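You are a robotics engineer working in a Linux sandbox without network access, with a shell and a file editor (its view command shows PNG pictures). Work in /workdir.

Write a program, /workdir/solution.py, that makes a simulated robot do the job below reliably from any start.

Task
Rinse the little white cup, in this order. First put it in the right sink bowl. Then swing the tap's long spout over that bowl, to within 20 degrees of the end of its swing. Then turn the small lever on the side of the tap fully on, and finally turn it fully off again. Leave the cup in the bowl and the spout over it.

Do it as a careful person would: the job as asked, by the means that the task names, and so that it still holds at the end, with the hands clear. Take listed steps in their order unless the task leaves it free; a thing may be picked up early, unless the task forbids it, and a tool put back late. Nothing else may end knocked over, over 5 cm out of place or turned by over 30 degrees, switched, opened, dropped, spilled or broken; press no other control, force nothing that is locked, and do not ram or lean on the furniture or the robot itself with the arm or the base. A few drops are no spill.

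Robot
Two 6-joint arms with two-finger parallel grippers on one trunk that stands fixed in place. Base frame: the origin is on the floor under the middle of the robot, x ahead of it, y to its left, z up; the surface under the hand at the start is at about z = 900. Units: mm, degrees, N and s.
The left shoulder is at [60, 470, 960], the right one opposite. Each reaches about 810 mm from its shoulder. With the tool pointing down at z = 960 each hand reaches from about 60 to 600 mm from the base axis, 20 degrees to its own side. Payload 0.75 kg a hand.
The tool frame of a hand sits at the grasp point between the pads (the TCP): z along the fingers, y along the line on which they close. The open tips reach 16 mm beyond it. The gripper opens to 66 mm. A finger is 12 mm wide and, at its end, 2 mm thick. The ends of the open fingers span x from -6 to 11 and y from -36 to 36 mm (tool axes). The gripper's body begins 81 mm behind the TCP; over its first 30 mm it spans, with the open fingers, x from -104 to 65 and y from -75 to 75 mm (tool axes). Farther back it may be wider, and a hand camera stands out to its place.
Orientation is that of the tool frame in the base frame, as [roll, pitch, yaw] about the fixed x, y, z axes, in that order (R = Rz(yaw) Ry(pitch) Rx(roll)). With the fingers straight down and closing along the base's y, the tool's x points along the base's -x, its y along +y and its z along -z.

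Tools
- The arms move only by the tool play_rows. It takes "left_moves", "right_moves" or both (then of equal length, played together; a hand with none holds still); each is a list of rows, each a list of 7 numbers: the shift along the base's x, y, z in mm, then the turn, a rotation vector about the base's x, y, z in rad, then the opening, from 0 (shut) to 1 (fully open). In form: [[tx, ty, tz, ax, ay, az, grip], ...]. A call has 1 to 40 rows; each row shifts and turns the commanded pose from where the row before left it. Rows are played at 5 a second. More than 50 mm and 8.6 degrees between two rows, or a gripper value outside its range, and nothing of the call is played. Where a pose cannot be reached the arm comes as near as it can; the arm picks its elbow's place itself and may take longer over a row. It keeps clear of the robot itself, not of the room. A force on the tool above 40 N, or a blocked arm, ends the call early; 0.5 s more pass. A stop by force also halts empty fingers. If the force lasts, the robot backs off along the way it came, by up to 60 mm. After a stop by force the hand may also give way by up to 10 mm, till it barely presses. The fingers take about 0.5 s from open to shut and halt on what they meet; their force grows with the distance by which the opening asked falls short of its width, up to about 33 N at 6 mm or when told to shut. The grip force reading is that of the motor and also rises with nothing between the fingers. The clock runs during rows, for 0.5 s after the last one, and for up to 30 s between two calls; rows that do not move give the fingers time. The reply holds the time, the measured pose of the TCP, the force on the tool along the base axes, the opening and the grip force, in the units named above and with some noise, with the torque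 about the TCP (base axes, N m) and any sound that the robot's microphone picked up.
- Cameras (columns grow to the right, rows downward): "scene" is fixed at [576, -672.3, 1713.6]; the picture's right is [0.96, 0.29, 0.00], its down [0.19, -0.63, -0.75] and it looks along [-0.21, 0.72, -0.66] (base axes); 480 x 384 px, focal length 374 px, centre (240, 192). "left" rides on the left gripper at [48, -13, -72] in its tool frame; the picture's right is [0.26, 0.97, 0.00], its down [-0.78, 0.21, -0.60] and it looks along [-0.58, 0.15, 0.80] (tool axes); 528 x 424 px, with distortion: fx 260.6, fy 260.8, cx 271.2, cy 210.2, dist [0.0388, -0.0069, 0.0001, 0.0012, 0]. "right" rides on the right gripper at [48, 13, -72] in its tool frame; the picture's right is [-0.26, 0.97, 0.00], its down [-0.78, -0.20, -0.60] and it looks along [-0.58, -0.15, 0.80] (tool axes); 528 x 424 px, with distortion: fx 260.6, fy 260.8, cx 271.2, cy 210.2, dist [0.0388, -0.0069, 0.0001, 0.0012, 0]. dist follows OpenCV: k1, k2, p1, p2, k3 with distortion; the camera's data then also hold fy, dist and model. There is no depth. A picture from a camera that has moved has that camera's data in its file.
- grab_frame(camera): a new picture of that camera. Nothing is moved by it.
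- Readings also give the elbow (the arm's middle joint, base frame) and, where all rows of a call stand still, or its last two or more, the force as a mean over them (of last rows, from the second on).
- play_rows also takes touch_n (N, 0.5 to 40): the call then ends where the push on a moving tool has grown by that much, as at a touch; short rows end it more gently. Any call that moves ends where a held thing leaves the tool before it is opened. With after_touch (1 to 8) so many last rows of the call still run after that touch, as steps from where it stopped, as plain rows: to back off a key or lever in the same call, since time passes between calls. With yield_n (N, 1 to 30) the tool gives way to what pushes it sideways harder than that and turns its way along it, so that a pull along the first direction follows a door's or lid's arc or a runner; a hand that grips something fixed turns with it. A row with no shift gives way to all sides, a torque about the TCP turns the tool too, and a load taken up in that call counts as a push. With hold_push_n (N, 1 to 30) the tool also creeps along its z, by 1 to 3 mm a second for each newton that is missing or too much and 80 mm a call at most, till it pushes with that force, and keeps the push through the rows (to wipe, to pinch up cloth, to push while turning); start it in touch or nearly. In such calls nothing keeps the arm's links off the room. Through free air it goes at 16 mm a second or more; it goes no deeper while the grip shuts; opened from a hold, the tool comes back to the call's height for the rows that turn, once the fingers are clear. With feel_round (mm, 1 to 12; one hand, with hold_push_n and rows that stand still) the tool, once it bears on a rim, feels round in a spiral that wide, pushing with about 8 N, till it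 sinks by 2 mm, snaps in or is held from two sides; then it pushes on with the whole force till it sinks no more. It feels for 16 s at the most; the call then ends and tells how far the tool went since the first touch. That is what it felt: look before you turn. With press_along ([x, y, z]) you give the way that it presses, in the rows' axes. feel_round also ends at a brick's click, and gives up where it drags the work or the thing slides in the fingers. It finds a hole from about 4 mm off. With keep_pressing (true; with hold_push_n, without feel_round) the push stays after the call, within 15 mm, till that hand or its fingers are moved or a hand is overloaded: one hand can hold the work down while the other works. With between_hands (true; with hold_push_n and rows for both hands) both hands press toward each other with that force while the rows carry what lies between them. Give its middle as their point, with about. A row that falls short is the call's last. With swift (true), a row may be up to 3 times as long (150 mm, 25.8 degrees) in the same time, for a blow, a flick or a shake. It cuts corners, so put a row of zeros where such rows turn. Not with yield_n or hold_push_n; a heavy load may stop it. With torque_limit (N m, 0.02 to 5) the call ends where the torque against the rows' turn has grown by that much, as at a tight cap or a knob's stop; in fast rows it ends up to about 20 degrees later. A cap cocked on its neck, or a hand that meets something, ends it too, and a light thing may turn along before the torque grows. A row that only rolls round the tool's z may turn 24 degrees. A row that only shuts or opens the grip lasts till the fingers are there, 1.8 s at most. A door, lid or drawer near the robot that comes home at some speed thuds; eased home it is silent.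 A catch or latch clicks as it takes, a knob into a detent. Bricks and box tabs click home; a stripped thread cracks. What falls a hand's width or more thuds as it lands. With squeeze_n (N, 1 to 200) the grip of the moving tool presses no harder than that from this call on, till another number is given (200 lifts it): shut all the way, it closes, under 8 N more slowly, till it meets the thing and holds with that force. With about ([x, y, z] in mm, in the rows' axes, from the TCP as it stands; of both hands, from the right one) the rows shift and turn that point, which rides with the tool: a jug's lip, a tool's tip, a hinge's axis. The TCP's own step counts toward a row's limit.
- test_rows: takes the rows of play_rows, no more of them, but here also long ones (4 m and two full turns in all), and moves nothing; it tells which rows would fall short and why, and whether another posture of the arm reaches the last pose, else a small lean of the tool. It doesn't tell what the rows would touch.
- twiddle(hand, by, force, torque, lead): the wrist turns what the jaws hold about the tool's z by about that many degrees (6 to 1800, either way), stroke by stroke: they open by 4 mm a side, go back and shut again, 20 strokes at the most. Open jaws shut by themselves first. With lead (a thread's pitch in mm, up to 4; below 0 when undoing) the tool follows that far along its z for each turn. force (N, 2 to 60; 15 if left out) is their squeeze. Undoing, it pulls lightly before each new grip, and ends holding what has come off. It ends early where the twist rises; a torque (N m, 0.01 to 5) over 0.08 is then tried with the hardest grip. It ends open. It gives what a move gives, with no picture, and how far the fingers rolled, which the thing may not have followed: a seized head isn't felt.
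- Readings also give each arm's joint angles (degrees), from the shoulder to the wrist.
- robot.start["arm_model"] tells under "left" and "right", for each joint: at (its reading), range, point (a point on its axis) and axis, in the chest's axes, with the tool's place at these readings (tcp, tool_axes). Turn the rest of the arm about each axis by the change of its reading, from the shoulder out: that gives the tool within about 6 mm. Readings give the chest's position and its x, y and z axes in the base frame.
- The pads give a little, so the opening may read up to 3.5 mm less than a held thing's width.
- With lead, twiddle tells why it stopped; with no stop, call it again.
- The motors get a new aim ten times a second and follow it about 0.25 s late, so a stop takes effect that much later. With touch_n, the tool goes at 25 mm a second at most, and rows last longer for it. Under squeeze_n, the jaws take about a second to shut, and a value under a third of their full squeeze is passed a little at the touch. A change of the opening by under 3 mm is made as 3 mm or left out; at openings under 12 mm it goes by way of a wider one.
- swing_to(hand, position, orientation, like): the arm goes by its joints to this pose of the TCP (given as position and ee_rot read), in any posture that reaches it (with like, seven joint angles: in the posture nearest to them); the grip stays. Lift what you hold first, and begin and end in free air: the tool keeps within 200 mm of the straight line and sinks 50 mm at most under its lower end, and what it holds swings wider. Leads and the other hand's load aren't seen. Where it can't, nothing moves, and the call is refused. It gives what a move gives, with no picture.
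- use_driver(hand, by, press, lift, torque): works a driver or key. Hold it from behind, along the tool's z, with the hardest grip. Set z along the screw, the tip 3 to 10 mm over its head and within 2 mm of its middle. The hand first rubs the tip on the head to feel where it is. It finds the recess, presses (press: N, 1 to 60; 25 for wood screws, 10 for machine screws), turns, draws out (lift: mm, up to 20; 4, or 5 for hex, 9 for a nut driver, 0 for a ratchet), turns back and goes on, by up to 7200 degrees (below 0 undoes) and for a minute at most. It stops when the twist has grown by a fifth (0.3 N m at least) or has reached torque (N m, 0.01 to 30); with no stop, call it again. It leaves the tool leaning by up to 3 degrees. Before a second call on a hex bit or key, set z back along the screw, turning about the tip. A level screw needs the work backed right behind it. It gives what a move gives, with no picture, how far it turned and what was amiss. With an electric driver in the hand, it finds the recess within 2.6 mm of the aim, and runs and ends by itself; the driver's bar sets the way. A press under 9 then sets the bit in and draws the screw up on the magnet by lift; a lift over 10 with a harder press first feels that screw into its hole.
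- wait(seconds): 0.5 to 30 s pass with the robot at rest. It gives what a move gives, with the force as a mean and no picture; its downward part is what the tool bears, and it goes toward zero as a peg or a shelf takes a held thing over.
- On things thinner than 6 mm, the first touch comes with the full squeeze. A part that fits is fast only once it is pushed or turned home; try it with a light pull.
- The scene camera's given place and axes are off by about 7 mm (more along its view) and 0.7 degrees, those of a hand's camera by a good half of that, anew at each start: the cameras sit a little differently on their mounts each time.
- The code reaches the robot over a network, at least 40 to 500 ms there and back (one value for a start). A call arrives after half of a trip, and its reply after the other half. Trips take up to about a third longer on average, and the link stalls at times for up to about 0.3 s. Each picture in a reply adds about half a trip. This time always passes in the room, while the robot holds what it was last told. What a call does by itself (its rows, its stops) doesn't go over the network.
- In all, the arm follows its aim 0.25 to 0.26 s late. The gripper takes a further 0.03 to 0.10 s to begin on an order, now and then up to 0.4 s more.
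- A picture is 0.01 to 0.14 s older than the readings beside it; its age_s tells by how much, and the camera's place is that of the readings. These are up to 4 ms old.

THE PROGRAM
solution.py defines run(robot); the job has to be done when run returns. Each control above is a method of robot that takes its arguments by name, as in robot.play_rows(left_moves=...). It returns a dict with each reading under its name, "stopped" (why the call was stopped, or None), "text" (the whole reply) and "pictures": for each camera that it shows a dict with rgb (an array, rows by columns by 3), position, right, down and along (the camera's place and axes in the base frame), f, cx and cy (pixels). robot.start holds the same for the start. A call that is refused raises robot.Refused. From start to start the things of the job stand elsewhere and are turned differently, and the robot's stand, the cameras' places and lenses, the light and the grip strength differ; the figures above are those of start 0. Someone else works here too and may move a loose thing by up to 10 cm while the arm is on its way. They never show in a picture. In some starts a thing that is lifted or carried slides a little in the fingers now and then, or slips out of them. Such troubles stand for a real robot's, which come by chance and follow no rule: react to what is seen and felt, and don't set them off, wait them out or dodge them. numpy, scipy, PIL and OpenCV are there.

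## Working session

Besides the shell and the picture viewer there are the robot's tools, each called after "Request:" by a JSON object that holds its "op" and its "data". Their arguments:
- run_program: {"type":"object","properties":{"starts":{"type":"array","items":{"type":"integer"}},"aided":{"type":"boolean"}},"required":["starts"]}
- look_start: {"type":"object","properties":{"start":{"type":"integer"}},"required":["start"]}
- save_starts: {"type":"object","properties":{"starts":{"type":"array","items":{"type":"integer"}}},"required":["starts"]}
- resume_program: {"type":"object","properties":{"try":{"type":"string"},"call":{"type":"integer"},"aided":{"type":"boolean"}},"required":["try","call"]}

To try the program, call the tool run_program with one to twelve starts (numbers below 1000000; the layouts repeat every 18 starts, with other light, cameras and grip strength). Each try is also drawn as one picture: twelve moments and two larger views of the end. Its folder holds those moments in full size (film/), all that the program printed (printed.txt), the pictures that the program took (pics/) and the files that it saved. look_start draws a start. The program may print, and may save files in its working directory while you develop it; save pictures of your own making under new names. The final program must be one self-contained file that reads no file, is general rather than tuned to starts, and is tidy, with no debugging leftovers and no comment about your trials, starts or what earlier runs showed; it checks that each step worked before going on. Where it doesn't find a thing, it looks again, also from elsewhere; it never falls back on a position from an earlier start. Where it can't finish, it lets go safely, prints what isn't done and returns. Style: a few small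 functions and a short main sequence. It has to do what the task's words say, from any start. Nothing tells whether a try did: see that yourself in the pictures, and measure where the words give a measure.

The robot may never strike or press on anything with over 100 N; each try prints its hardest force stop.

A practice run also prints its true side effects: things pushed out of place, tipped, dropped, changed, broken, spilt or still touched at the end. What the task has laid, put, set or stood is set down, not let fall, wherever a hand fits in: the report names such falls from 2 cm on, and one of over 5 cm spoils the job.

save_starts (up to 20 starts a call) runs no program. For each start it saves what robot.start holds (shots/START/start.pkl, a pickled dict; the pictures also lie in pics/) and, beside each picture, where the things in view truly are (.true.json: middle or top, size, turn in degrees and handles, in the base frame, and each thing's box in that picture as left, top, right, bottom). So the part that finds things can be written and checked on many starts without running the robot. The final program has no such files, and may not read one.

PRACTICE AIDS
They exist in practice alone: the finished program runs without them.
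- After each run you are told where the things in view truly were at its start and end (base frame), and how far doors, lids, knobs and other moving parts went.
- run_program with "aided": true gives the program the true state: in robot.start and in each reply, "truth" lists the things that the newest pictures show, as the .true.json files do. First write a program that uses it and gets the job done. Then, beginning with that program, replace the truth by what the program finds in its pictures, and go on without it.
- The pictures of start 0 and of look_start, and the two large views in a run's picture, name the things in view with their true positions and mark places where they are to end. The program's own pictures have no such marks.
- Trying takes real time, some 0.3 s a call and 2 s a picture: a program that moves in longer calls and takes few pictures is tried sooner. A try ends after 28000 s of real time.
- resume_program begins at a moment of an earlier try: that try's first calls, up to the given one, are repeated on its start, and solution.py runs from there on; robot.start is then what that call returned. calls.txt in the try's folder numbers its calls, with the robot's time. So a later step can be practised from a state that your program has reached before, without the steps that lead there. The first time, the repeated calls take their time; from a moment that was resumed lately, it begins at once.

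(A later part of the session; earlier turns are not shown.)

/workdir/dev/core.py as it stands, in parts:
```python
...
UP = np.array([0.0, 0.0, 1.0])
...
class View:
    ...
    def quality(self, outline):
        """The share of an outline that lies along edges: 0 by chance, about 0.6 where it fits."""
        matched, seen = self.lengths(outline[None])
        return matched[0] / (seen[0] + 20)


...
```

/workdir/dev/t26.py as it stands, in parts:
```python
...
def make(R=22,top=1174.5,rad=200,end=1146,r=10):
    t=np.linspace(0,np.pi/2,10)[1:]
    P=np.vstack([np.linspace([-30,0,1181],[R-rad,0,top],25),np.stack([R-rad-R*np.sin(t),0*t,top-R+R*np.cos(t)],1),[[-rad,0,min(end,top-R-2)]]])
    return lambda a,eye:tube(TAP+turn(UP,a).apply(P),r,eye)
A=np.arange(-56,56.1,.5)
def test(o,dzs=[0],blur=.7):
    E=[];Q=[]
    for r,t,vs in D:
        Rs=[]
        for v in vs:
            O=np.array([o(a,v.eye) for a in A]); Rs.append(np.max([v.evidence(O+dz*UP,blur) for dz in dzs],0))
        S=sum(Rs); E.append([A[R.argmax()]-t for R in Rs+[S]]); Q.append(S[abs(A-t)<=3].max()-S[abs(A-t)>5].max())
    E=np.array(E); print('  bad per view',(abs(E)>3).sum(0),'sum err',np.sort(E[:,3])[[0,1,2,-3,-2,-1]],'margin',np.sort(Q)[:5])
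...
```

```bash
cd /workdir/dev && cat -n core.py | sed -n 1,360p
```

```text
     1	"""Put the cup in the right sink bowl, swing the spout over it, turn the tap on and off.
     2	
     3	All places are in the sink's frame (mm): its origin is on the floor under the middle of the
     4	right bowl, x points to the wall behind the tap, y to the left bowl and z up. Things are
     5	found by laying their outlines, as short 3D segments, over the edges in a picture.
     6	"""
     7	from collections import namedtuple
     8	
     9	import cv2
    10	import numpy as np
    11	from numpy.linalg import norm
    12	from scipy.spatial.transform import Rotation as Rot
    13	
    14	Pose = namedtuple("Pose", "place rotation")
    15	Cup = namedtuple("Cup", "mouth axis")
    16	Part = namedtuple("Part", "name outline grasp swing opening slack")
    17	
    18	UP = np.array([0.0, 0.0, 1.0])
    19	NO_ERROR = Pose(np.zeros(3), Rot.identity())
    20	BOARD_Z, FLOOR_Z, BOWL_HALF = 903.0, 754.0, 161.5
    21	TAP, HUB = np.array([205.0, 175.0, 0.0]), np.array([205.0, 125.0, 958.0])
    22	CUP_RADIUS, CUP_HEIGHT = 31.8, 49.0
    23	JAWS, WRIST, LINK, STRETCH = 66.0, 200.0, 303.0, 586.0
    24	SAG, FRICTION = np.array([0, 2.1, 0.35]), np.array([0.16, 1.7, 0.7])  # degrees per metre of reach
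    25	
    26	
    27	class Trouble(Exception):
    28	    """A step could not be done."""
    29	
    30	
    31	# ---------------------------------------------------------------- poses
    32	
    33	def unit(v):
    34	    return v / (norm(v, axis=-1, keepdims=True) + 1e-9)
    35	
    36	
    37	def turn(axis, degrees):
    38	    return Rot.from_rotvec(np.multiply.outer(degrees, axis), degrees=True)
    39	
    40	
    41	def tool(place, heading, pitch, lean=0, spin=0):
    42	    """Fingers down, raised by pitch toward the heading, leant sideways and spun."""
    43	    rotation = Rot.from_euler("ZXY", [heading, lean, 180 - pitch], degrees=True)
    44	    return Pose(np.array(place, float), rotation * turn(UP, spin))
    45	
    46	
    47	def backed(pose, distance):
    48	    return Pose(pose.place - distance * pose.rotation.apply(UP), pose.rotation)
    49	
    50	
    51	def raised(pose, height):
    52	    return Pose(pose.place + height * UP, pose.rotation)
    53	
    54	
    55	def motion(start, end):
    56	    return np.array([end.place - start.place, (end.rotation * start.rotation.inv()).as_rotvec()])
    57	
    58	
    59	def between(start, end, step):
    60	    shift, twist = motion(start, end)
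    61	    n = int(max(norm(shift) / step, norm(twist) / 0.13)) + 1
    62	    return [Pose(start.place + t * shift, Rot.from_rotvec(t * twist) * start.rotation)
    63	            for t in np.arange(1, n + 1) / n]
    64	
    65	
    66	# ---------------------------------------------------------------- shapes
    67	
    68	def chain(points):
    69	    return np.stack([points[..., :-1, :], points[..., 1:, :]], -2)
    70	
    71	
    72	def line(a, b, n):
    73	    return chain(np.linspace(a, b, n + 1))
    74	
    75	
    76	def ring(middle, radius, n, power=2):
    77	    t = np.linspace(0, 2 * np.pi, n + 1)
    78	    way = np.stack([np.cos(t), np.sin(t), 0 * t], 1)
    79	    return chain(middle + radius * way / norm(way, power, axis=1)[:, None])
    80	
    81	
    82	def rod(a, b, radius, eye, n):
    83	    side = unit(np.cross(b - a, eye - a)) * radius
    84	    return np.vstack([line(a + side, b + side, n), line(a - side, b - side, n)])
    85	
    86	
    87	def sink_outline(eye):
    88	    """The steel plate, its grooves, the counter's edge, both bowls and the tap's fixed body."""
    89	    plate = [[80, -516, 902], [-200, -516, 902], [-200, 560, 902], [240, 560, 902], [240, -150, 902]]
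    90	    parts = [line(a, b, n) for a, b, n in zip(plate, plate[1:], (20, 60, 20, 50))]
    91	    parts += [line([x, -488, BOARD_Z], [x, -207, BOARD_Z], 8) for x in range(-140, 61, 40)]
    92	    parts += [line([-245, -600, 900], [-245, 600, 900], 50)]
    93	    for y in (0, 370):
    94	        parts += [ring([0, y, BOARD_Z], BOWL_HALF, 110, 5), ring([0, y, FLOOR_Z + 1], 29.7, 16)]
    95	    parts += [rod(TAP + 905 * UP, TAP + 986 * UP, 22.3, eye, 14), ring(TAP + 987.5 * UP, 22.3, 20),
    96	              rod(TAP + 1000 * UP, TAP + 1150 * UP, 10, eye, 20),
    97	              rod(HUB + [0, 25, 0], HUB - [0, 7, 0], 15, eye, 6)]
    98	    return np.vstack(parts)
    99	
   100	
   101	def on_spout(angle, radius, height):
   102	    return TAP + turn(UP, angle).apply([-radius, 0, height])
   103	
   104	
   105	def spout_outline(angle, eye):
   106	    return np.vstack([rod(on_spout(angle, 30, 1181), on_spout(angle, 175, 1174.5), 10, eye, 24),
   107	                      rod(on_spout(angle, 200, 1160), on_spout(angle, 200, 1146), 10, eye, 3)])
   108	
   109	
   110	def spout_grasp(angle):
   111	    return tool(on_spout(angle, 150, 1176), min(-55, angle - 45), 88, spin=-90)
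   112	
   113	
   114	def on_lever(angle, radius):
   115	    return HUB + turn([0, -1, 0], angle).apply(radius * UP)
   116	
   117	
   118	def lever_outline(angle, eye):
   119	    foot, tip = on_lever(angle, 18), on_lever(angle, 89)
   120	    side = unit(np.cross(tip - foot, eye - tip))
   121	    half = 3 * abs(side[1]) + 5.4 * np.hypot(side[0], side[2])
   122	    return np.vstack([rod(foot, tip, half, eye, 16), line(tip - half * side, tip + half * side, 3)])
   123	
   124	
   125	def lever_grasp(angle):
   126	    return tool(on_lever(angle, 78), -8, 82 - angle / 4, spin=180)
   127	
   128	
   129	SPOUT = Part("spout", spout_outline, spout_grasp, swing=(-50, 50), opening=JAWS, slack=8)
   130	LEVER = Part("lever", lever_outline, lever_grasp, swing=(0, 50), opening=42, slack=1.5)
   131	
   132	
   133	def cup_outline(mouths, axes, eye):
   134	    """Rim, band, sides and foot of cups with these middles of the mouth and axes."""
   135	    height = ((eye - mouths) * axes).sum(1, keepdims=True)
   136	    out = eye - mouths - height * axes
   137	    frame = np.stack([unit(out), np.cross(axes, unit(out)), axes], 1)
   138	    depths = np.linspace(0, 47, 15)
   139	    radii = CUP_RADIUS - 0.32 * depths - 2 * (depths / 47) ** 10
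   140	    cones = radii - np.gradient(radii, depths) * (height + depths)
   141	    sides = np.arccos(np.clip(cones / norm(out, axis=1, keepdims=True), -1, 1))
   142	    rim = np.where(height > 0, np.pi, sides[:, :1])
   143	
   144	    def curve(angle, radius, depth):
   145	        local = np.broadcast_arrays(radius * np.cos(angle), radius * np.sin(angle), -depth)
   146	        return chain(mouths[:, None] + np.stack(local, -1) @ frame)
   147	
   148	    return np.concatenate([curve(rim * np.linspace(-1, 1, 49), CUP_RADIUS, 0),
   149	                           curve(sides[:, :1] * np.linspace(-1, 1, 21), 29.1, 11.2),
   150	                           curve(sides[:, -1:] * np.linspace(-1, 1, 9), radii[-1], 47),
   151	                           curve(sides, radii, depths), curve(-sides, radii, depths)], 1)
   152	
   153	
   154	def finger_outline(width):
   155	    """Each finger's two long edges, its tip and the edge of its cut-out, in the tool's frame."""
   156	    edges = np.array([[[17, 17.4, -20], [9.7, 2.4, 16]], [[0, 0, 16], [-18, 4.8, -35]],
   157	                      [[9.7, 0, 16], [0, 0, 16]], [[1.2, 2.5, -8], [-8.3, 5, -35]]]) + [0, width / 2, 0]
   158	    return np.vstack([line(*edge, 14) for sign in (-1, 1) for edge in edges * [1, sign, 1]])
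   159	
   160	
   161	def finger_hulls(width):
   162	    sections = (18, -8, 12, 4), (-38, -26, 30, 26), (-70, -32, 0, 34)
   163	    corners = np.array([[x, y + width / 2, z] for z, *xs, thick in sections for x in xs for y in (-1, thick)])
   164	    return [corners * [1, sign, 1] for sign in (-1, 1)]
   165	
   166	
   167	HAND = np.array([[x, y, z] for x in (-25, 30) for y in (-75, 75) for z in (-81, -111)]
   168	                + [[x, y, z] for x in (-104, 65) for y in (-22, 26) for z in (-78, -115)]
   169	                + [[25, y, z] for y in (-35, 35) for z in (-160, -200, -230)], float)
   170	
   171	
   172	# ---------------------------------------------------------------- seeing
   173	
   174	class View:
   175	    """A picture, as the direction and clearness of its edges, with its camera's pose."""
   176	
   177	    def __init__(self, picture):
   178	        self.lens = np.array([[picture["f"], 0, picture["cx"]],
   179	                              [0, picture.get("fy", picture["f"]), picture["cy"]], [0, 0, 1]])
   180	        self.eye = np.array(picture["position"], float)
   181	        self.axes = Rot.from_matrix(np.transpose([picture[k] for k in ("right", "down", "along")]))
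   182	        rgb = np.asarray(picture["rgb"], np.float32)
   183	        maps = cv2.initUndistortRectifyMap(self.lens, np.array(picture.get("dist", [0] * 5), float),
   184	                                           None, self.lens, rgb.shape[1::-1], cv2.CV_32FC1)
   185	        inside = cv2.remap(np.ones(rgb.shape[:2], np.float32), *maps, cv2.INTER_NEAREST)
   186	        self.rgb = cv2.remap(rgb, *maps, cv2.INTER_LINEAR, borderMode=cv2.BORDER_REPLICATE)
   187	        light = cv2.GaussianBlur(np.log(self.rgb + 25), (0, 0), 0.8)
   188	        gx, gy = cv2.Sobel(light, -1, 1, 0) / 8, cv2.Sobel(light, -1, 0, 1) / 8
   189	        tensor = np.dstack([t.mean(2) for t in (gy * gy - gx * gx, -2 * gx * gy, gx * gx + gy * gy)])
   190	        tensor = cv2.GaussianBlur(tensor, (0, 0), 0.7)
   191	        size = np.sqrt(tensor[..., 2]) + 1e-6
   192	        edges = tensor[..., :2] / (size * (cv2.dilate(size, np.ones((5, 5))) + 0.015))[..., None]
   193	        self.edges = np.dstack([edges, inside]) * inside[..., None]
   194	
   195	    def move(self, rotation, shift, about=0):
   196	        self.eye = rotation.apply(self.eye - about) + about + shift
   197	        self.axes = rotation * self.axes
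   198	
   199	    def pixels(self, points):
   200	        seen = (points - self.eye).reshape(-1, 3) @ (self.axes.as_matrix() @ self.lens.T)
   201	        seen = seen.astype(np.float32).reshape(points.shape)
   202	        return np.clip(seen[..., :2] / np.maximum(seen[..., 2:], 1e-3), -9000, 9000)
   203	
   204	    def hide(self, corners):
   205	        cv2.fillConvexPoly(self.edges, cv2.convexHull(self.pixels(corners).astype(np.int32)), (0, 0, 0))
   206	
   207	    def lengths(self, outlines, blur=0):
   208	        """How many pixels of each outline lie along edges, and how many are in view."""
   209	        ends = self.pixels(outlines)
   210	        a, b = ends[..., 0, :], ends[..., 1, :]
   211	        edges = cv2.GaussianBlur(self.edges, (0, 0), blur) if blur else self.edges
   212	        found = cv2.remap(edges, (a + b) / 2, None, cv2.INTER_LINEAR)
   213	        x, y = b[..., 0] - a[..., 0], b[..., 1] - a[..., 1]
   214	        square = x * x + y * y + 1e-9
   215	        along = (found[..., 0] * (x * x - y * y) + found[..., 1] * 2 * x * y) / square
   216	        weight = np.minimum(np.sqrt(square), 10)
   217	        return (along * weight).sum(1) * np.hypot(1, blur / 1.5), (found[..., 2] * weight).sum(1)
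   218	
   219	    def evidence(self, outlines, blur=0):
   220	        matched, seen = self.lengths(outlines, blur)
   221	        return matched - 0.15 * seen
   222	
   223	    def quality(self, outline):
   224	        """The share of an outline that lies along edges: 0 by chance, about 0.6 where it fits."""
   225	        matched, seen = self.lengths(outline[None])
   226	        return matched[0] / (seen[0] + 20)
   227	
   228	
   229	def search(rate, spread, coarse):
   230	    """The parameters, about zero with this spread, that rate best from blurred to sharp."""
   231	    rng, winners = np.random.default_rng(0), []
   232	    for first_blur in (coarse, 0.7 * coarse, 0.5 * coarse):
   233	        tries = rng.normal(size=(1500, len(spread)))
   234	        for blur in [*np.geomspace(first_blur, 0.6, 20), 0, 0, 0, 0]:
   235	            costs = 2 * (tries ** 2).sum(1) - rate(tries * spread, blur)
   236	            best = tries[np.argsort(costs)[:36]]
   237	            i, j, k = rng.integers(0, 36, (3, 160))
   238	            steps = (best[j] - best[k]) * rng.uniform(0.3, 1.2, (160, 1))
   239	            tries = np.vstack([best, best[i // 2] + rng.normal(steps, 0.004 * (blur + 0.5))])
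   240	        winners.append((costs.min(), best[0] * spread))
   241	    return min(winners, key=lambda winner: winner[0])[1]
   242	
   243	
   244	def align(view, outline, spread, about, coarse=8):
   245	    """Move the view's camera so that the outline fits; return that rotation and shift."""
   246	    def rate(moves, blur):
   247	        turns = Rot.from_rotvec(-moves[:, 3:], degrees=True).as_matrix()
   248	        points = (outline - about).reshape(-1, 3) @ turns + (about + moves[:, None, :3])
   249	        return view.evidence(points.reshape(len(moves), *outline.shape), blur)
   250	
   251	    move = search(rate, spread, coarse)
   252	    rotation = Rot.from_rotvec(-move[3:], degrees=True)
   253	    shift = about - rotation.apply(about + move[:3])
   254	    view.move(rotation, shift)
   255	    return rotation, shift
   256	
   257	
   258	def fit_cup(view, guess, shift, tilt):
   259	    """The cup near the guess, or None if it does not show there."""
   260	    def cups(moves):
   261	        return guess.mouth + moves[:, :3], Rot.from_rotvec(moves[:, 3:], degrees=True).apply(guess.axis)
   262	
   263	    best = search(lambda moves, blur: view.evidence(cup_outline(*cups(moves), view.eye), blur),
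   264	                  [*shift, tilt, tilt, tilt], 6)
   265	    mouths, axes = cups(best[None])
   266	    return Cup(mouths[0], axes[0]) if view.quality(cup_outline(mouths, axes, view.eye)[0]) > 0.4 else None
   267	
   268	
   269	def standing_on(level, xs, ys):
   270	    """The mouths of cups that stand all over this stretch of a level surface."""
   271	    x, y = np.mgrid[xs[0]:xs[1] + 1:4, ys[0]:ys[1] + 1:4].reshape(2, -1)
   272	    return np.stack([x, y, np.full(len(x), level + CUP_HEIGHT)], 1)
   273	
   274	
   275	def scan_for_cup(view, mouths):
   276	    """The cup that stands at one of these places, or None."""
   277	    rates = view.evidence(cup_outline(mouths, np.tile(UP, (len(mouths), 1)), view.eye), 1.5)
   278	    return fit_cup(view, Cup(mouths[rates.argmax()], UP), (3, 3, 1.5), 1)
   279	
   280	
   281	class Scene:
   282	    """The fixed camera, and where the sink lies in the robot's base frame."""
   283	
   284	    def __init__(self, robot):
   285	        self.robot = robot
   286	        for guess in ([500, 0, 0], [500, 150, 0], [500, -150, 0], [600, 50, 0], [400, 50, 0]):
   287	            view = self.grab()
   288	            eye, axes = view.eye, view.axes
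   289	            view.eye = eye - guess
   290	            align(view, sink_outline(view.eye), (60, 80, 0.1, 0.01, 0.01, 2), BOARD_Z * UP, 5)
   291	            align(view, sink_outline(view.eye), (9, 9, 9, 0.7, 0.7, 0.7), view.eye, 4)
   292	            if view.quality(sink_outline(view.eye)) > 0.33:
   293	                break
   294	        else:
   295	            raise Trouble("the sink was not found")
   296	        self.eye, self.axes = view.eye, view.axes
   297	        self.rotation = turn(UP, (view.axes * axes.inv()).as_rotvec(degrees=True)[2])
   298	        self.shift = (view.eye - self.rotation.apply(eye)) * [1, 1, 0]
   299	
   300	    def grab(self):
   301	        return View(self.robot.grab_frame(camera="scene")["pictures"]["scene"])
   302	
   303	    def look(self):
   304	        view = self.grab()
   305	        view.eye, view.axes = self.eye, self.axes
   306	        return view
   307	
   308	    def from_base(self, point):
   309	        return self.rotation.apply(point) + self.shift
   310	
   311	
   312	# ---------------------------------------------------------------- moving
   313	
   314	class Arm:
   315	    """One arm. Its goal is the pose that it should read, its aim the pose that is commanded,
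   316	    and its error what the hand's camera has shown the readings to be off by."""
   317	
   318	    def __init__(self, robot, side, scene):
   319	        self.robot, self.side, self.scene = robot, side, scene
   320	        self.reply, self.opening = robot.start, JAWS
   321	        self.error, self.mount = NO_ERROR, np.zeros(3)
   322	        self.home = self.goal = self.aim = self.reading()
   323	        self.shoulder = scene.from_base(np.add(robot.start["arm_model"][side]["point"][1],
   324	                                               robot.start["chest position"]))
   325	        self.drag = np.zeros(3)
   326	
   327	    def read(self, name):
   328	        return self.reply[f"{self.side}_{name}"]
   329	
   330	    def reading(self):
   331	        rotation = Rot.from_euler("xyz", self.read("ee_rot"), degrees=True)
   332	        return Pose(self.scene.from_base(self.read("position")), self.scene.rotation * rotation)
   333	
   334	    def pose(self):
   335	        place, rotation = self.reading()
   336	        return Pose(place + self.error.place, self.error.rotation * rotation)
   337	
   338	    def as_read(self, pose):
   339	        return Pose(pose.place - self.error.place, self.error.rotation.inv() * pose.rotation)
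   340	
   341	    def wrist(self, goal):
   342	        return backed(goal, WRIST).place - self.shoulder
   343	
   344	    def posture(self, goal):
   345	        """The angles of waist, shoulder and elbow, their axes and a point on each."""
   346	        wrist = self.wrist(goal)
   347	        bend, across = np.arccos(min(norm(wrist) / (2 * LINK), 1)), unit(np.cross(wrist, UP))
   348	        elbow = self.shoulder + Rot.from_rotvec(bend * across).apply(LINK * unit(wrist))
   349	        angles = np.degrees([np.arctan2(wrist[1], wrist[0]), np.arcsin(unit(wrist)[2]) + bend, -2 * bend])
   350	        return angles, np.array([UP, across, across]), np.array([self.shoulder, self.shoulder, elbow])
   351	
   352	    def lead(self, goal):
   353	        """Take on a goal, kept within reach; return the aim that makes up for sag and friction."""
   354	        wrist = self.wrist(goal)
   355	        goal = Pose(goal.place - max(norm(wrist) - STRETCH, 0) * unit(wrist * [1, 1, 0]), goal.rotation)
   356	        angles, axes, points = self.posture(goal)
   357	        change = angles - self.posture(self.goal)[0]
   358	        self.goal, self.drag = goal, np.clip(self.drag + change / 0.05, -1, 1)
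   359	        lags = (SAG + FRICTION * self.drag) * norm((goal.place - self.shoulder)[:2]) / 1000
   360	        turns = np.radians(lags)[:, None] * axes
```

```bash
cd /workdir/dev && cat -n core.py | sed -n 360,700p; cat t26.py; cat wrap.py; cat ed.py; cat q; cat p
```

```text
   360	        turns = np.radians(lags)[:, None] * axes
   361	        return Pose(goal.place + np.cross(turns, goal.place - points).sum(0),
   362	                    Rot.from_rotvec(turns.sum(0)) * goal.rotation)
   363	
   364	    def play(self, aims, **options):
   365	        rows = [self.scene.rotation.inv().apply(motion(a, b)).ravel().tolist() + [self.opening / JAWS]
   366	                for a, b in zip([self.aim] + aims, aims + aims[-1:])]
   367	        self.aim = aims[-1]
   368	        for i in range(0, len(rows), 40):
   369	            self.call(self.robot.play_rows, **{f"{self.side}_moves": rows[i:i + 40]}, **options)
   370	
   371	    def call(self, control, **arguments):
   372	        try:
   373	            self.reply = control(**arguments)
   374	            stopped = self.reply["stopped"] or "out of reach" in self.reply["text"]
   375	        except self.robot.Refused:
   376	            stopped = True
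   377	        if stopped:
   378	            self.goal, self.drag = self.reading(), np.zeros(3)
   379	            self.aim = self.lead(self.goal)
   380	            raise Trouble(f"the {self.side} hand was stopped on its way")
   381	
   382	    def go(self, *poses, step=30):
   383	        aims = [self.aim]
   384	        for pose in poses:
   385	            for goal in between(self.goal, self.as_read(pose), step):
   386	                aims += between(aims[-1], self.lead(goal), 48)
   387	        self.play(aims[1:])
   388	
   389	    def reach(self, pose, step=30):
   390	        """Go to a pose and take out what the soft joints leave over."""
   391	        trim = np.zeros(3)
   392	        for _ in range(3):
   393	            self.go(Pose(pose.place + trim, pose.rotation), step=step)
   394	            miss = pose.place - self.pose().place
   395	            if not 3 < norm(miss) < 25:
   396	                break
   397	            trim += 0.8 * miss
   398	        if norm(miss) > 10:
   399	            raise Trouble(f"the {self.side} hand did not get to its place")
   400	
   401	    def swing(self, pose):
   402	        self.aim, to_base = self.lead(self.as_read(pose)), self.scene.rotation.inv()
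   403	        self.call(self.robot.swing_to, hand=self.side, like=self.read("joint angles"),
   404	                  position=to_base.apply(self.aim.place - self.scene.shift).tolist(),
   405	                  orientation=(to_base * self.aim.rotation).as_euler("xyz", degrees=True).tolist())
   406	
   407	    def jaws(self, opening, **options):
   408	        self.opening = opening
   409	        self.play([self.aim] * 2, **options)
   410	        return self.read("gripper_width")
   411	
   412	    def grab(self):
   413	        view = View(self.robot.grab_frame(camera=self.side)["pictures"][self.side])
   414	        view.move(self.scene.rotation, self.scene.shift)
   415	        view.move(self.error.rotation, self.error.place + self.pose().rotation.apply(self.mount),
   416	                  self.reading().place)
   417	        return view
   418	
   419	    def look(self):
   420	        view, (place, rotation) = self.grab(), self.pose()
   421	        for hull in finger_hulls(self.read("gripper_width")):
   422	            view.hide(place + rotation.apply(hull))
   423	        return view
   424	
   425	    def calibrate(self):
   426	        """Find from the open fingers' outline how the camera sits on its mount, then locate the hand."""
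   427	        self.error, self.mount = NO_ERROR, np.zeros(3)
   428	        view, (place, rotation) = self.grab(), self.pose()
   429	        view.move(rotation.inv(), -place, place)
   430	        outline, eye = finger_outline(self.read("gripper_width")), view.eye
   431	        align(view, outline, (4, 3, 4, 0.2, 0.2, 0.2), eye)
   432	        if view.quality(outline) > 0.55:
   433	            self.mount = view.eye - eye
   434	        self.locate()
   435	
   436	    def locate(self, part=None, angle=None):
   437	        """Find from the sink, and from a part of the tap, where the hand truly is; return the view."""
   438	        view, place = self.look(), self.pose().place
   439	        outline = sink_outline(view.eye)
   440	        if part:
   441	            outline = np.vstack([outline, part.outline(angle, view.eye)])
   442	        outline = outline[unit(outline[:, 0] - view.eye) @ view.axes.apply(UP) > 0.5]
   443	        rotation, shift = align(view, outline, (8, 8, 8, 3, 3, 3), view.eye, 10)
   444	        if view.quality(outline) < 0.3:
   445	            raise Trouble(f"the {self.side} hand's camera did not find the sink")
   446	        self.error = Pose(self.error.place + rotation.apply(place) + shift - place, rotation * self.error.rotation)
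   447	        return view
   448	
   449	    def views_from(self, lookouts):
   450	        """The view from one lookout after another, leaving out those that are of no use."""
   451	        for lookout in lookouts:
   452	            try:
   453	                self.swing(lookout)
   454	                yield self.locate()
   455	            except Trouble as trouble:
   456	                print(f"Looking from elsewhere: {trouble}.")
   457	
   458	
   459	# ---------------------------------------------------------------- the cup
   460	
   461	LIFT = 35
   462	ON_BOARD = standing_on(BOARD_Z, (-240, 110), (-540, -110))
   463	IN_BOWL = standing_on(FLOOR_Z, (-120, 120), (-120, 120))
   464	OVER_BOARD = [tool([-215, -320, 1110], 20, 15), tool([-130, -290, 1150], 30, 0), tool([-200, -240, 1130], 50, 0)]
   465	OVER_BOWL = [tool([-85, -100, 1010], 55, 10), tool([-125, -150, 1100], 55, 0)]
   466	
   467	
   468	def find_cup(arm, lookouts, mouths):
   469	    for view in arm.views_from(lookouts):
   470	        cup = scan_for_cup(view, mouths)
   471	        if cup:
   472	            return cup
   473	    return None
   474	
   475	
   476	def pinch(mouth, pitch):
   477	    """The pose that takes an upright cup by the wall on its left."""
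   478	    return tool(mouth + [0, CUP_RADIUS - 4, -10], 0, pitch, lean=-11)
   479	
   480	
   481	def bowl_clearance(points):
   482	    half = np.interp(points[..., 2] - FLOOR_Z, [0, 11, 36, 149], [100, 125, 146, BOWL_HALF])
   483	    return np.maximum(half - norm(points[..., :2], 5, axis=-1), points[..., 2] - BOARD_Z)
   484	
   485	
   486	def plan_set_down(arm, hold):
   487	    """The roomiest pose within reach that stands the cup in the bowl, off the drain, with its worth.
   488	    The hold is the hand's pose from the upright cup's mouth."""
   489	    mouths = standing_on(FLOOR_Z, (-60, 60), (-60, 60))
   490	    plans = []
   491	    for swivel in turn(UP, np.arange(0, 121, 5)):
   492	        poses = Pose(mouths + swivel.apply(hold.place), swivel * hold.rotation)
   493	        spare = STRETCH - norm(arm.wrist(arm.as_read(poses)), axis=1)
   494	        room = bowl_clearance(poses.place[:, None] + poses.rotation.apply(HAND)).min(1)
   495	        worth = np.minimum(room, 14 + 2 * spare) - 0.15 * abs(norm(mouths[:, :2], axis=1) - 50)
   496	        plans.append((worth.max(), Pose(poses.place[worth.argmax()], poses.rotation)))
   497	    return max(plans, key=lambda plan: plan[0])
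   498	
   499	
   500	def survey_bowl(arm):
   501	    """Try the way to the bowl with an empty hand; return the best pitch and the hand's error there."""
   502	    def worth(pitch):
   503	        return plan_set_down(arm, pinch(np.zeros(3), pitch))[0] - 0.4 * pitch
   504	
   505	    pitches = range(25, 51, 5)
   506	    arm.go(raised(plan_set_down(arm, pinch(np.zeros(3), max(pitches, key=worth)))[1], 200))
   507	    arm.locate()
   508	    return max(pitches, key=worth), arm.error
   509	
   510	
   511	def holding(arm):
   512	    return 2 < arm.read("gripper_width") < 15
   513	
   514	
   515	def pick_up(arm, cup, pitch):
   516	    """Close in on the cup, looking at each stage, and pinch it; return the cup as it is held."""
   517	    arm.opening = 40
   518	    for distance, step in ((110, 30), (50, 20), (0, 10)):
   519	        arm.reach(backed(pinch(cup.mouth, pitch), distance), step)
   520	        cup = fit_cup(arm.look(), Cup(cup.mouth, UP), [3 + distance / 15] * 3, 1.5)
   521	        if not cup:
   522	            raise Trouble("the cup was no longer where it had been seen")
   523	    arm.jaws(0)
   524	    cup = holding(arm) and fit_cup(arm.look(), cup, (3, 3, 2), 3)
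   525	    if not cup:
   526	        raise Trouble("the fingers did not get the cup")
   527	    return cup
   528	
   529	
   530	def carry(arm, cup, *poses, step):
   531	    """Move with the cup in the hand; return where it is then seen."""
   532	    before = arm.pose()
   533	    held = before.rotation.inv().apply([cup.mouth - before.place, cup.axis])
   534	    arm.go(*poses, step=step)
   535	    if not holding(arm):
   536	        raise Trouble("the cup slipped out of the fingers")
   537	    view, (place, rotation) = arm.look(), arm.pose()
   538	    guess = Cup(place + rotation.apply(held[0]), rotation.apply(held[1]))
   539	    cup = fit_cup(view, guess, (2, 2, 3), 4) or fit_cup(view, guess, (6, 6, 8), 12)
   540	    if not cup:
   541	        raise Trouble("the cup was not seen in the hand")
   542	    return cup
   543	
   544	
   545	def lower_into_bowl(arm, cup, bowl_error):
   546	    """Lift the held cup, take it to the bowl and bring it down on the floor; return it as it stands."""
   547	    cup = carry(arm, cup, raised(arm.pose(), LIFT), step=15)
   548	    hold = Pose(arm.pose().place - cup.mouth, arm.pose().rotation)
   549	    arm.error = bowl_error
   550	    cup = Cup(arm.pose().place - hold.place, cup.axis)
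   551	    low = plan_set_down(arm, hold)[1]
   552	    cup = carry(arm, cup, raised(low, BOARD_Z - FLOOR_Z + LIFT), raised(low, 25), step=22)
   553	    gap = cup.mouth[2] - CUP_HEIGHT - FLOOR_Z
   554	    arm.reach(raised(arm.pose(), -gap), step=8)
   555	    return Cup(cup.mouth - gap * UP, UP)
   556	
   557	
   558	def above_board(pose, height):
   559	    return raised(pose, max(BOARD_Z + height - pose.place[2], 0))
   560	
   561	
   562	def move_cup(arm):
   563	    """Bring the cup from the draining board into the bowl; if the way is blocked, put it back."""
   564	    pitch, bowl_error = survey_bowl(arm)
   565	    cup = find_cup(arm, OVER_BOARD, ON_BOARD)
   566	    if not cup:
   567	        if find_cup(arm, OVER_BOWL, IN_BOWL):
   568	            return
   569	        raise Trouble("the cup was not found")
   570	    cup = pick_up(arm, cup, pitch)
   571	    taken, board_error = arm.pose(), arm.error
   572	    try:
   573	        cup = lower_into_bowl(arm, cup, bowl_error)
   574	    except Trouble:
   575	        arm.error = board_error
   576	        if holding(arm):
   577	            arm.go(above_board(arm.pose(), CUP_HEIGHT + LIFT), raised(taken, LIFT), taken, step=15)
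   578	        raise
   579	    arm.jaws(30)
   580	    arm.go(raised(arm.pose(), 38), step=12)
   581	    if not fit_cup(arm.look(), cup, (4, 4, 4), 2):
   582	        raise Trouble("the cup was not seen standing where it was let go")
   583	
   584	
   585	def put_cup_in_bowl(arm):
   586	    for first_look in (OVER_BOWL[1], OVER_BOARD[0]) * 3:
   587	        try:
   588	            arm.swing(first_look)
   589	            arm.jaws(JAWS)
   590	            arm.calibrate()
   591	            return move_cup(arm)
   592	        except Trouble as trouble:
   593	            print(f"Looking again: {trouble}.")
   594	        finally:
   595	            arm.jaws(max(arm.opening, 30))
   596	            arm.go(above_board(arm.pose(), 120), step=20)
   597	    raise Trouble("no attempt worked")
   598	
   599	
   600	# ---------------------------------------------------------------- the tap
   601	
   602	RIGHT_OF_TAP, LEFT_OF_TAP = tool([-20, -110, 1070], 65, 60), tool([-20, 320, 1165], -62, 85, spin=-90)
   603	
   604	
   605	def part_angle(arm, watchers, part):
   606	    """The angle at which a part of the tap shows best to the hand and the watchers together."""
   607	    angles = np.arange(part.swing[0] - 6, part.swing[1] + 6.1, 0.5)
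   608	    for near in arm.views_from([LEFT_OF_TAP, raised(LEFT_OF_TAP, -60), backed(LEFT_OF_TAP, 60)]):
   609	        views = [near] + [watcher.look() for watcher in watchers]
   610	        rates = sum(view.evidence(np.array([part.outline(a, view.eye) for a in angles]), 0.7) for view in views)
   611	        angle = angles[rates.argmax()]
   612	        if max(view.quality(part.outline(angle, view.eye)) for view in views) > 0.3:
   613	            return float(np.clip(angle, *part.swing))
   614	    raise Trouble(f"the {part.name} was not seen")
   615	
   616	
   617	def stroke(arm, part, start, end):
   618	    """Take a part of the tap at one angle and lead it to another."""
   619	    arm.swing(backed(part.grasp(start), 170))
   620	    arm.locate(part, start)
   621	    arm.go(backed(part.grasp(start), 80))
   622	    arm.locate(part, start)
   623	    arm.opening = part.opening
   624	    arm.reach(backed(part.grasp(start), 50), 15)
   625	    arm.reach(part.grasp(start), 12)
   626	    if arm.jaws(0, squeeze_n=8) < 3:
   627	        raise Trouble(f"the fingers missed the {part.name}")
   628	    arm.go(*map(part.grasp, np.linspace(start, end, 16)))
   629	
   630	
   631	def work(arm, watchers, part, end, beyond):
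   632	    """Turn a part of the tap till it is seen at this end of its swing. The hand goes so many degrees
   633	    beyond that end in the first stroke, and a little farther in each further one."""
   634	    angle = part_angle(arm, watchers, part)
   635	    for extra in (beyond, 3, 5, 7, 9):
   636	        if abs(angle - end) <= part.slack:
   637	            return
   638	        try:
   639	            stroke(arm, part, angle, end + np.sign(end - angle) * extra)
   640	        except Trouble as trouble:
   641	            print(f"Looking again: {trouble}.")
   642	        arm.jaws(part.opening)
   643	        arm.go(backed(arm.pose(), 150), step=20)
   644	        arm.jaws(JAWS)
   645	        angle = part_angle(arm, watchers, part)
   646	    if abs(angle - end) > part.slack:
   647	        raise Trouble(f"the {part.name} stands at {angle:.0f} degrees, not at {end}")
   648	
   649	
   650	def swing_spout(arm, scene, helper):
   651	    """Post the other hand where its camera shows the tap, then swing the spout over the right bowl."""
   652	    helper.go(RIGHT_OF_TAP)
   653	    helper.locate()
   654	    arm.calibrate()
   655	    work(arm, (scene, helper), SPOUT, 50, 0)
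   656	
   657	
   658	def done(what, step, *arguments):
   659	    try:
   660	        step(*arguments)
   661	    except Trouble as trouble:
   662	        print(f"Not done: {what}; {trouble}.")
   663	        return False
   664	    return True
   665	
   666	
   667	def rinse(robot):
   668	    scene = Scene(robot)
   669	    left, right = Arm(robot, "left", scene), Arm(robot, "right", scene)
   670	    if (done("the cup, the spout and the lever", put_cup_in_bowl, right)
   671	            and done("the spout and the lever", swing_spout, left, scene, right)):
   672	        done("turning the tap fully on", work, left, (scene, right), LEVER, 50, -2.5)
   673	        done("turning the tap fully off", work, left, (scene, right), LEVER, 0, 5)
   674	        done("leaving the spout over the bowl", work, left, (scene, right), SPOUT, 50, 0)
   675	    for arm in (left, right):
   676	        done(f"taking the {arm.side} hand back", arm.swing, arm.home)
   677	
   678	
   679	def run(robot):
   680	    done("the whole job", rinse, robot)
from show import *
import re
np.set_printoptions(suppress=True,precision=1,linewidth=220)
D=[]
for d in sorted(glob.glob('/workdir/runs/01[0-467]*')):
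    r=d.split('/')[-1]; r=f"{int(r[:3])}s{r.split('start')[1]}"; es=entries(r); first=True
    for a,b,c in zip(es,es[1:],es[2:]):
        if b['cam']=='scene' and any(f[0]=='spout' for f in b['fits']):
            t=b['truth'].get('sink swivel spout'); t=-10 if first else float(t[2:]) if t else None; first=False
            if t is not None: D.append((r,t,[view(e) for e in(a,b,c)]))
print(len(D))
def tube(P,r,eye):
    side=unit(np.cross(np.gradient(P,axis=0),eye-P))*r
    return np.vstack([chain(P+side),chain(P-side)])
def make(R=22,top=1174.5,rad=200,end=1146,r=10):
    t=np.linspace(0,np.pi/2,10)[1:]
    P=np.vstack([np.linspace([-30,0,1181],[R-rad,0,top],25),np.stack([R-rad-R*np.sin(t),0*t,top-R+R*np.cos(t)],1),[[-rad,0,min(end,top-R-2)]]])
    return lambda a,eye:tube(TAP+turn(UP,a).apply(P),r,eye)
A=np.arange(-56,56.1,.5)
def test(o,dzs=[0],blur=.7):
    E=[];Q=[]
    for r,t,vs in D:
        Rs=[]
        for v in vs:
            O=np.array([o(a,v.eye) for a in A]); Rs.append(np.max([v.evidence(O+dz*UP,blur) for dz in dzs],0))
        S=sum(Rs); E.append([A[R.argmax()]-t for R in Rs+[S]]); Q.append(S[abs(A-t)<=3].max()-S[abs(A-t)>5].max())
    E=np.array(E); print('  bad per view',(abs(E)>3).sum(0),'sum err',np.sort(E[:,3])[[0,1,2,-3,-2,-1]],'margin',np.sort(Q)[:5])
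if __name__=='__main__':
    test(spout_outline)
    for R in(14,22,28): print(R); test(make(R))
    print('blur'); test(make(),blur=2)
    print('dz'); test(make(),range(-4,5)); test(make(),range(-6,7,2),1)


# ======== development wrapper ========
import pickle as _pk, time as _tm, traceback as _tb
np.set_printoptions(suppress=True, precision=1, linewidth=200)
_LOG=[]; _ST={}
def _f(x):
    if isinstance(x,Rot): return 'R'+str(x.as_rotvec(degrees=True).round(1))
    if isinstance(x,(tuple,list)): return '('+' '.join(_f(y) for y in x)+')'
    if isinstance(x,np.ndarray): return np.array2string(x,precision=2) if abs(x).max()<=1 else str(np.round(x).astype(int))
    if isinstance(x,(float,np.floating)): return f'{x:.2f}'
    return str(x)[:60]
class _Robot:
    def __init__(s,r): s.r=r; s.start=r.start; s.Refused=r.Refused; s.n=0
    def __getattr__(s,name):
        def call(**kw):
            s.n+=1
            r=getattr(s.r,name)(**kw)
            tr=''
            for t in r.get('truth') or []:
                if t['name']=='sink right': _ST['o']=np.array(t['top'])*[1,1,0]
            for t in r.get('truth') or []:
                v={'kahawa cup':lambda:f"cup{_f(np.array(t['centre'])-_ST.get('o',0))}t{t['tilt']}",'sink swivel spout':lambda:f"sp{t['now']}",'sink tap lever':lambda:f"lv{t['now']}",'tea glass':lambda:f"gl{_f(np.array(t['centre'])-_ST.get('o',0))}"}.get(t['name'])
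                if v and _ST.get(t['name'])!=v(): _ST[t['name']]=v(); tr+=' T:'+v()
            if name=='grab_frame':
                _ST['pic']=r['pictures'][kw['camera']]; _ST['n']=s.n
                if tr: print(f'   #{s.n} pic',kw['camera'],tr)
            else: _ST['tr']=_ST.get('tr','')+tr; _ST['n']=s.n
            return r
        return call
def _wrap(owner,name,after):
    f=owner[name] if isinstance(owner,dict) else getattr(owner,name)
    def g(*a,**k):
        t=_tm.process_time(); r=None; _ST['qs']=[]
        try: r=f(*a,**k); return r
        finally:
            _ST['dt']=_tm.process_time()-t
            try: after(r,*a,**k)
            except Exception as e: print('wrap',name,repr(e))
    if isinstance(owner,dict): owner[name]=g
    else: setattr(owner,name,g)
_MV=[]
def _moved(r,s,*a,**k):
    _MV.append(dict(n=_ST['n'],side=s.side,aim=tuple(s.aim),goal=tuple(s.goal),read=tuple(s.reading()),drag=s.drag,shoulder=s.shoulder,J=s.read('joint angles'),F=s.read('contact_force'),w=s.read('gripper_width'),stopped=s.reply['stopped'],text=s.reply['text']))
    p,R=s.reading(); snd=[l for l in s.reply['text'].split('\n') if 'sound' in l or 'heard' in l or 'short' in l]
    print(f"   #{_ST['n']} {s.side[0]} t{s.reply['time']:.0f} {_f(s.pose()[0])} e{np.round(p-s.goal[0]).astype(int)} s{norm(s.wrist(s.reading())):.0f} F{norm(s.read('contact_force')):.0f} w{s.read('gripper_width'):.0f} g{s.read('grip_force'):.0f} J{np.round(s.read('joint angles')).astype(int)[4:]}",s.reply['stopped'] or '',*snd,_ST.pop('tr',''))
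def _viewed(v,s,*a,**k):
    v.n=_ST['n']; _ST['arm']=s; _LOG.append(dict(n=v.n,cam=getattr(s,'side','scene'),pic=_ST['pic'],view=v,eye0=v.eye,axes0=v.axes,reply={k:x for k,x in getattr(s,'reply',{}).items() if k not in('pictures','text')},pose=tuple(s.pose()) if hasattr(s,'pose') else None,fits=[],truth={k:x for k,x in _ST.items() if k.startswith(('kah','sink','tea'))}))
def _note(v,x):
    for e in _LOG:
        if e['view'] is v: e['fits'].append(x)
def _cup(r,v,g,*a):
    p,R=_ST['arm'].pose()
    print(f'cup #{v.n}',_f(r) if r else 'NONE near '+_f(g.mouth),'q',_f(_ST['q']),'held '+_f(R.inv().apply(r[0]-p))+_f(R.inv().apply(r[1])) if r and norm(r[0]-p)<50 else ''); _note(v,('cup',*(r or g),bool(r)))
def _ang(r,arm,ws,j):
    print('ANGLE',j.name,_ST['n'],r,_f(_ST['qs'][-3:])); [e['fits'].append((j.name,r)) for e in _LOG[-len(ws)-1:]]
_wrap(Arm,'call',_moved); _wrap(Arm,'grab',_viewed); _wrap(Scene,'grab',_viewed)
_q=View.quality
def _quality(s,o): q=_q(s,o); _ST['q']=q; _ST['qs'].append(q); return q
View.quality=_quality
_wrap(Scene,'__init__',lambda r,s,*a:(print('sink',-s.rotation.inv().apply(s.shift),_f(s.rotation),'q',_f(_ST['q']),'dt',_f(_ST['dt'])),_LOG[-1]['fits'].append(('sink',))))
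_wrap(Arm,'calibrate',lambda r,s,*a:(print('mount',s.side,s.mount),_LOG[-2]['fits'].append(('mount',))))
_wrap(Arm,'locate',lambda r,s,*a,**k:(print(f"locate #{_ST['n']}",_f(s.error),'q',_f(_ST['q']),'' if r else 'FAILED'),_LOG[-1]['fits'].extend([('sink',)]+([(a[0].name,a[1])] if a else []))))
_wrap(globals(),'fit_cup',_cup)
_wrap(globals(),'part_angle',_ang)
_wrap(globals(),'survey_bowl',lambda r,*a:print('pitch',r[0]))
_run=run
def run(robot):
    try: _run(_Robot(robot))
    except Exception: print(_tb.format_exc())
    for e in _LOG:
        v=e.pop('view'); e['eye'],e['axes'],e['free']=v.eye,v.axes,v.edges[...,2].astype('uint8')
    _pk.dump(_LOG,open('log.pkl','wb')); _pk.dump(_MV,open('moves.pkl','wb'))
    print('\n'.join([' '*60]*45))
class Ed:
    def __init__(s,f): s.f='/workdir/dev/'+f; s.t=open(s.f).read()
    def rep(s,a,b):
        assert a in s.t,a
        s.t=s.t.replace(a,b); return s
    def span(s,a,b,new):
        i=s.t.index(a); j=s.t.index(b,i) if b else len(s.t); s.t=s.t[:i]+new+s.t[j:]; return s
    def save(s): open(s.f,'w').write(s.t)
#!/usr/bin/env python3
import sys,glob,re
for r in sys.argv[1:]:
  for d in sorted(glob.glob(f'/workdir/runs/{int(r):03d}_start*')):
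    L=[re.sub(' +',' ',l).strip() for l in open(d+'/printed.txt') if l.strip()]
    print('==',d.split('/')[-1],*[re.sub(r'mount (.)\w+ ',r'\1',l) for l in L if l.startswith('mount')],*[l for l in L if l.startswith('pitch')])
    q=lambda l:re.search(r' q -?0?\.?(\d+)',l).group(1)
    print(' loc',*[q(l) for l in L if l.startswith('locate')],'| cup',*[('n' if 'NONE' in l else '')+q(l) for l in L if l.startswith('cup')])
    print(' ',*[l[6].upper()+re.sub(r'0\.(\d\d)',r'\1',l.split(' ',3)[3]) for l in L if l.startswith('ANGLE')])
    for l in L:
        if re.search('stopped in|sound|Looking|Error|Trouble|FAILED|short|Not done',l): print('   ',l[:150])
#!/bin/bash
# p RUN [START]
for x in $(ls -d /workdir/runs/$(printf %03d $1)_start${2:-*}); do echo "== $x"; grep -v '^ *$' $x/printed.txt | sed -E 's/ +/ /g; s/\[ /[/g; s/ \]/]/g' | cut -c1-${W:-170}; done
```

```bash
cd /workdir/dev && cp core.py core_v17.py && cat show.py && cat > t27.py <<'EOF'
from t26 import *
for b in (.7,.85,1):
    print(b); test(make(),range(-6,7,2),b)
o=make()
Q=[];B=[]
for r,t,vs in D:
    Q.append([max(v.quality(o(t,v.eye)+dz*UP) for dz in range(-6,7,2)) for v in vs])
    B.append([max(v.quality(o(a,v.eye)+dz*UP) for dz in range(-6,7,2) for a in A[::4] if abs(a-t)>20) for v in vs])
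Q=np.array(Q);B=np.array(B)
np.set_printoptions(precision=2)
print(np.sort(Q.max(1))[:5], np.sort(Q,0)[:3], np.sort(B,0)[-3:])
EOF
python t27.py
```

```text
"""show.py run[:n,n,..] ... -> a.png with the fitted outlines"""
import sys,glob,os
from util import *; import core; from core import *
def jo(j,a,eye): return j.outline(a,eye)
def entries(r):
    r,_,s=str(r).partition('s'); return pickle.load(open(glob.glob(f'/workdir/runs/{int(r):03d}_start{s or "*"}/log.pkl')[0],'rb'))
def view(e):
    v=View(e['pic']); v.eye,v.axes=e['eye'],e['axes']; v.edges=v.edges*e['free'][...,None]; return v
def dots(im,v,o,col,k):
    for u,s in zip(v.pixels(o.mean(1)),cv2.remap(v.edges[...,2].copy(),v.pixels(o.mean(1))[None],None,cv2.INTER_NEAREST)[0]>0):
        if abs(u).max()<2000: cv2.circle(im,tuple(int(round(x*16)) for x in (u+.5)*k-.5),18 if s else 8,col,-1,cv2.LINE_AA,4)
def render(e,k=1,v=None,label=''):
    v=v or view(e); im=cv2.resize((255*(v.rgb/255)**.8).astype('uint8'),None,fx=k,fy=k,interpolation=cv2.INTER_CUBIC)
    for f in e['fits']:
        if f[0]=='sink': dots(im,v,sink_outline(v.eye),(255,0,0),k)
        if f[0]=='cup': dots(im,v,cup_outline(f[1][None],f[2][None],v.eye)[0],(255,0,255),k)
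        if f[0] in('spout','lever') and f[1] is not None: dots(im,v,jo(SPOUT if f[0]=='spout' else LEVER,np.ravel(f[1])[0],v.eye),(0,255,0),k)
    cv2.putText(im,f"{label}#{e['n']} {e['cam']}",(5,18),0,.6,(255,255,0),2)
    return cv2.resize(im,(int(528*k),int(424*k)))
if __name__=='__main__':
    ims=[];k=float(os.environ.get('K',1))
    for a in sys.argv[1:]:
        r,_,ns=a.partition(':')
        ims+=[render(e,k,label=r) for e in entries(r) if not ns or str(e['n']) in ns.split(',') or e['cam']==ns]
    mont(ims,min(len(ims),int(3.1/k)),'/workdir/dev/a.png')
46
0.7
  bad per view [ 9  4 13  0] sum err [-2.  -1.  -1.   2.5  2.5  3. ] margin [20.  27.3 31.  35.2 35.6]
0.85
  bad per view [ 8  4 12  0] sum err [-1.  -1.  -1.   2.5  2.5  3. ] margin [20.9 26.3 31.4 34.8 36.7]
1
  bad per view [ 7  2 12  0] sum err [-1.  -1.  -1.   2.5  2.5  3. ] margin [21.7 25.  31.7 33.6 37.3]
[0.51 0.51 0.53 0.53 0.53] [[0.39 0.32 0.22]
 [0.42 0.37 0.23]
 [0.42 0.38 0.26]] [[0.59 0.45 0.48]
 [0.61 0.55 0.49]
 [0.66 0.55 0.49]]
```

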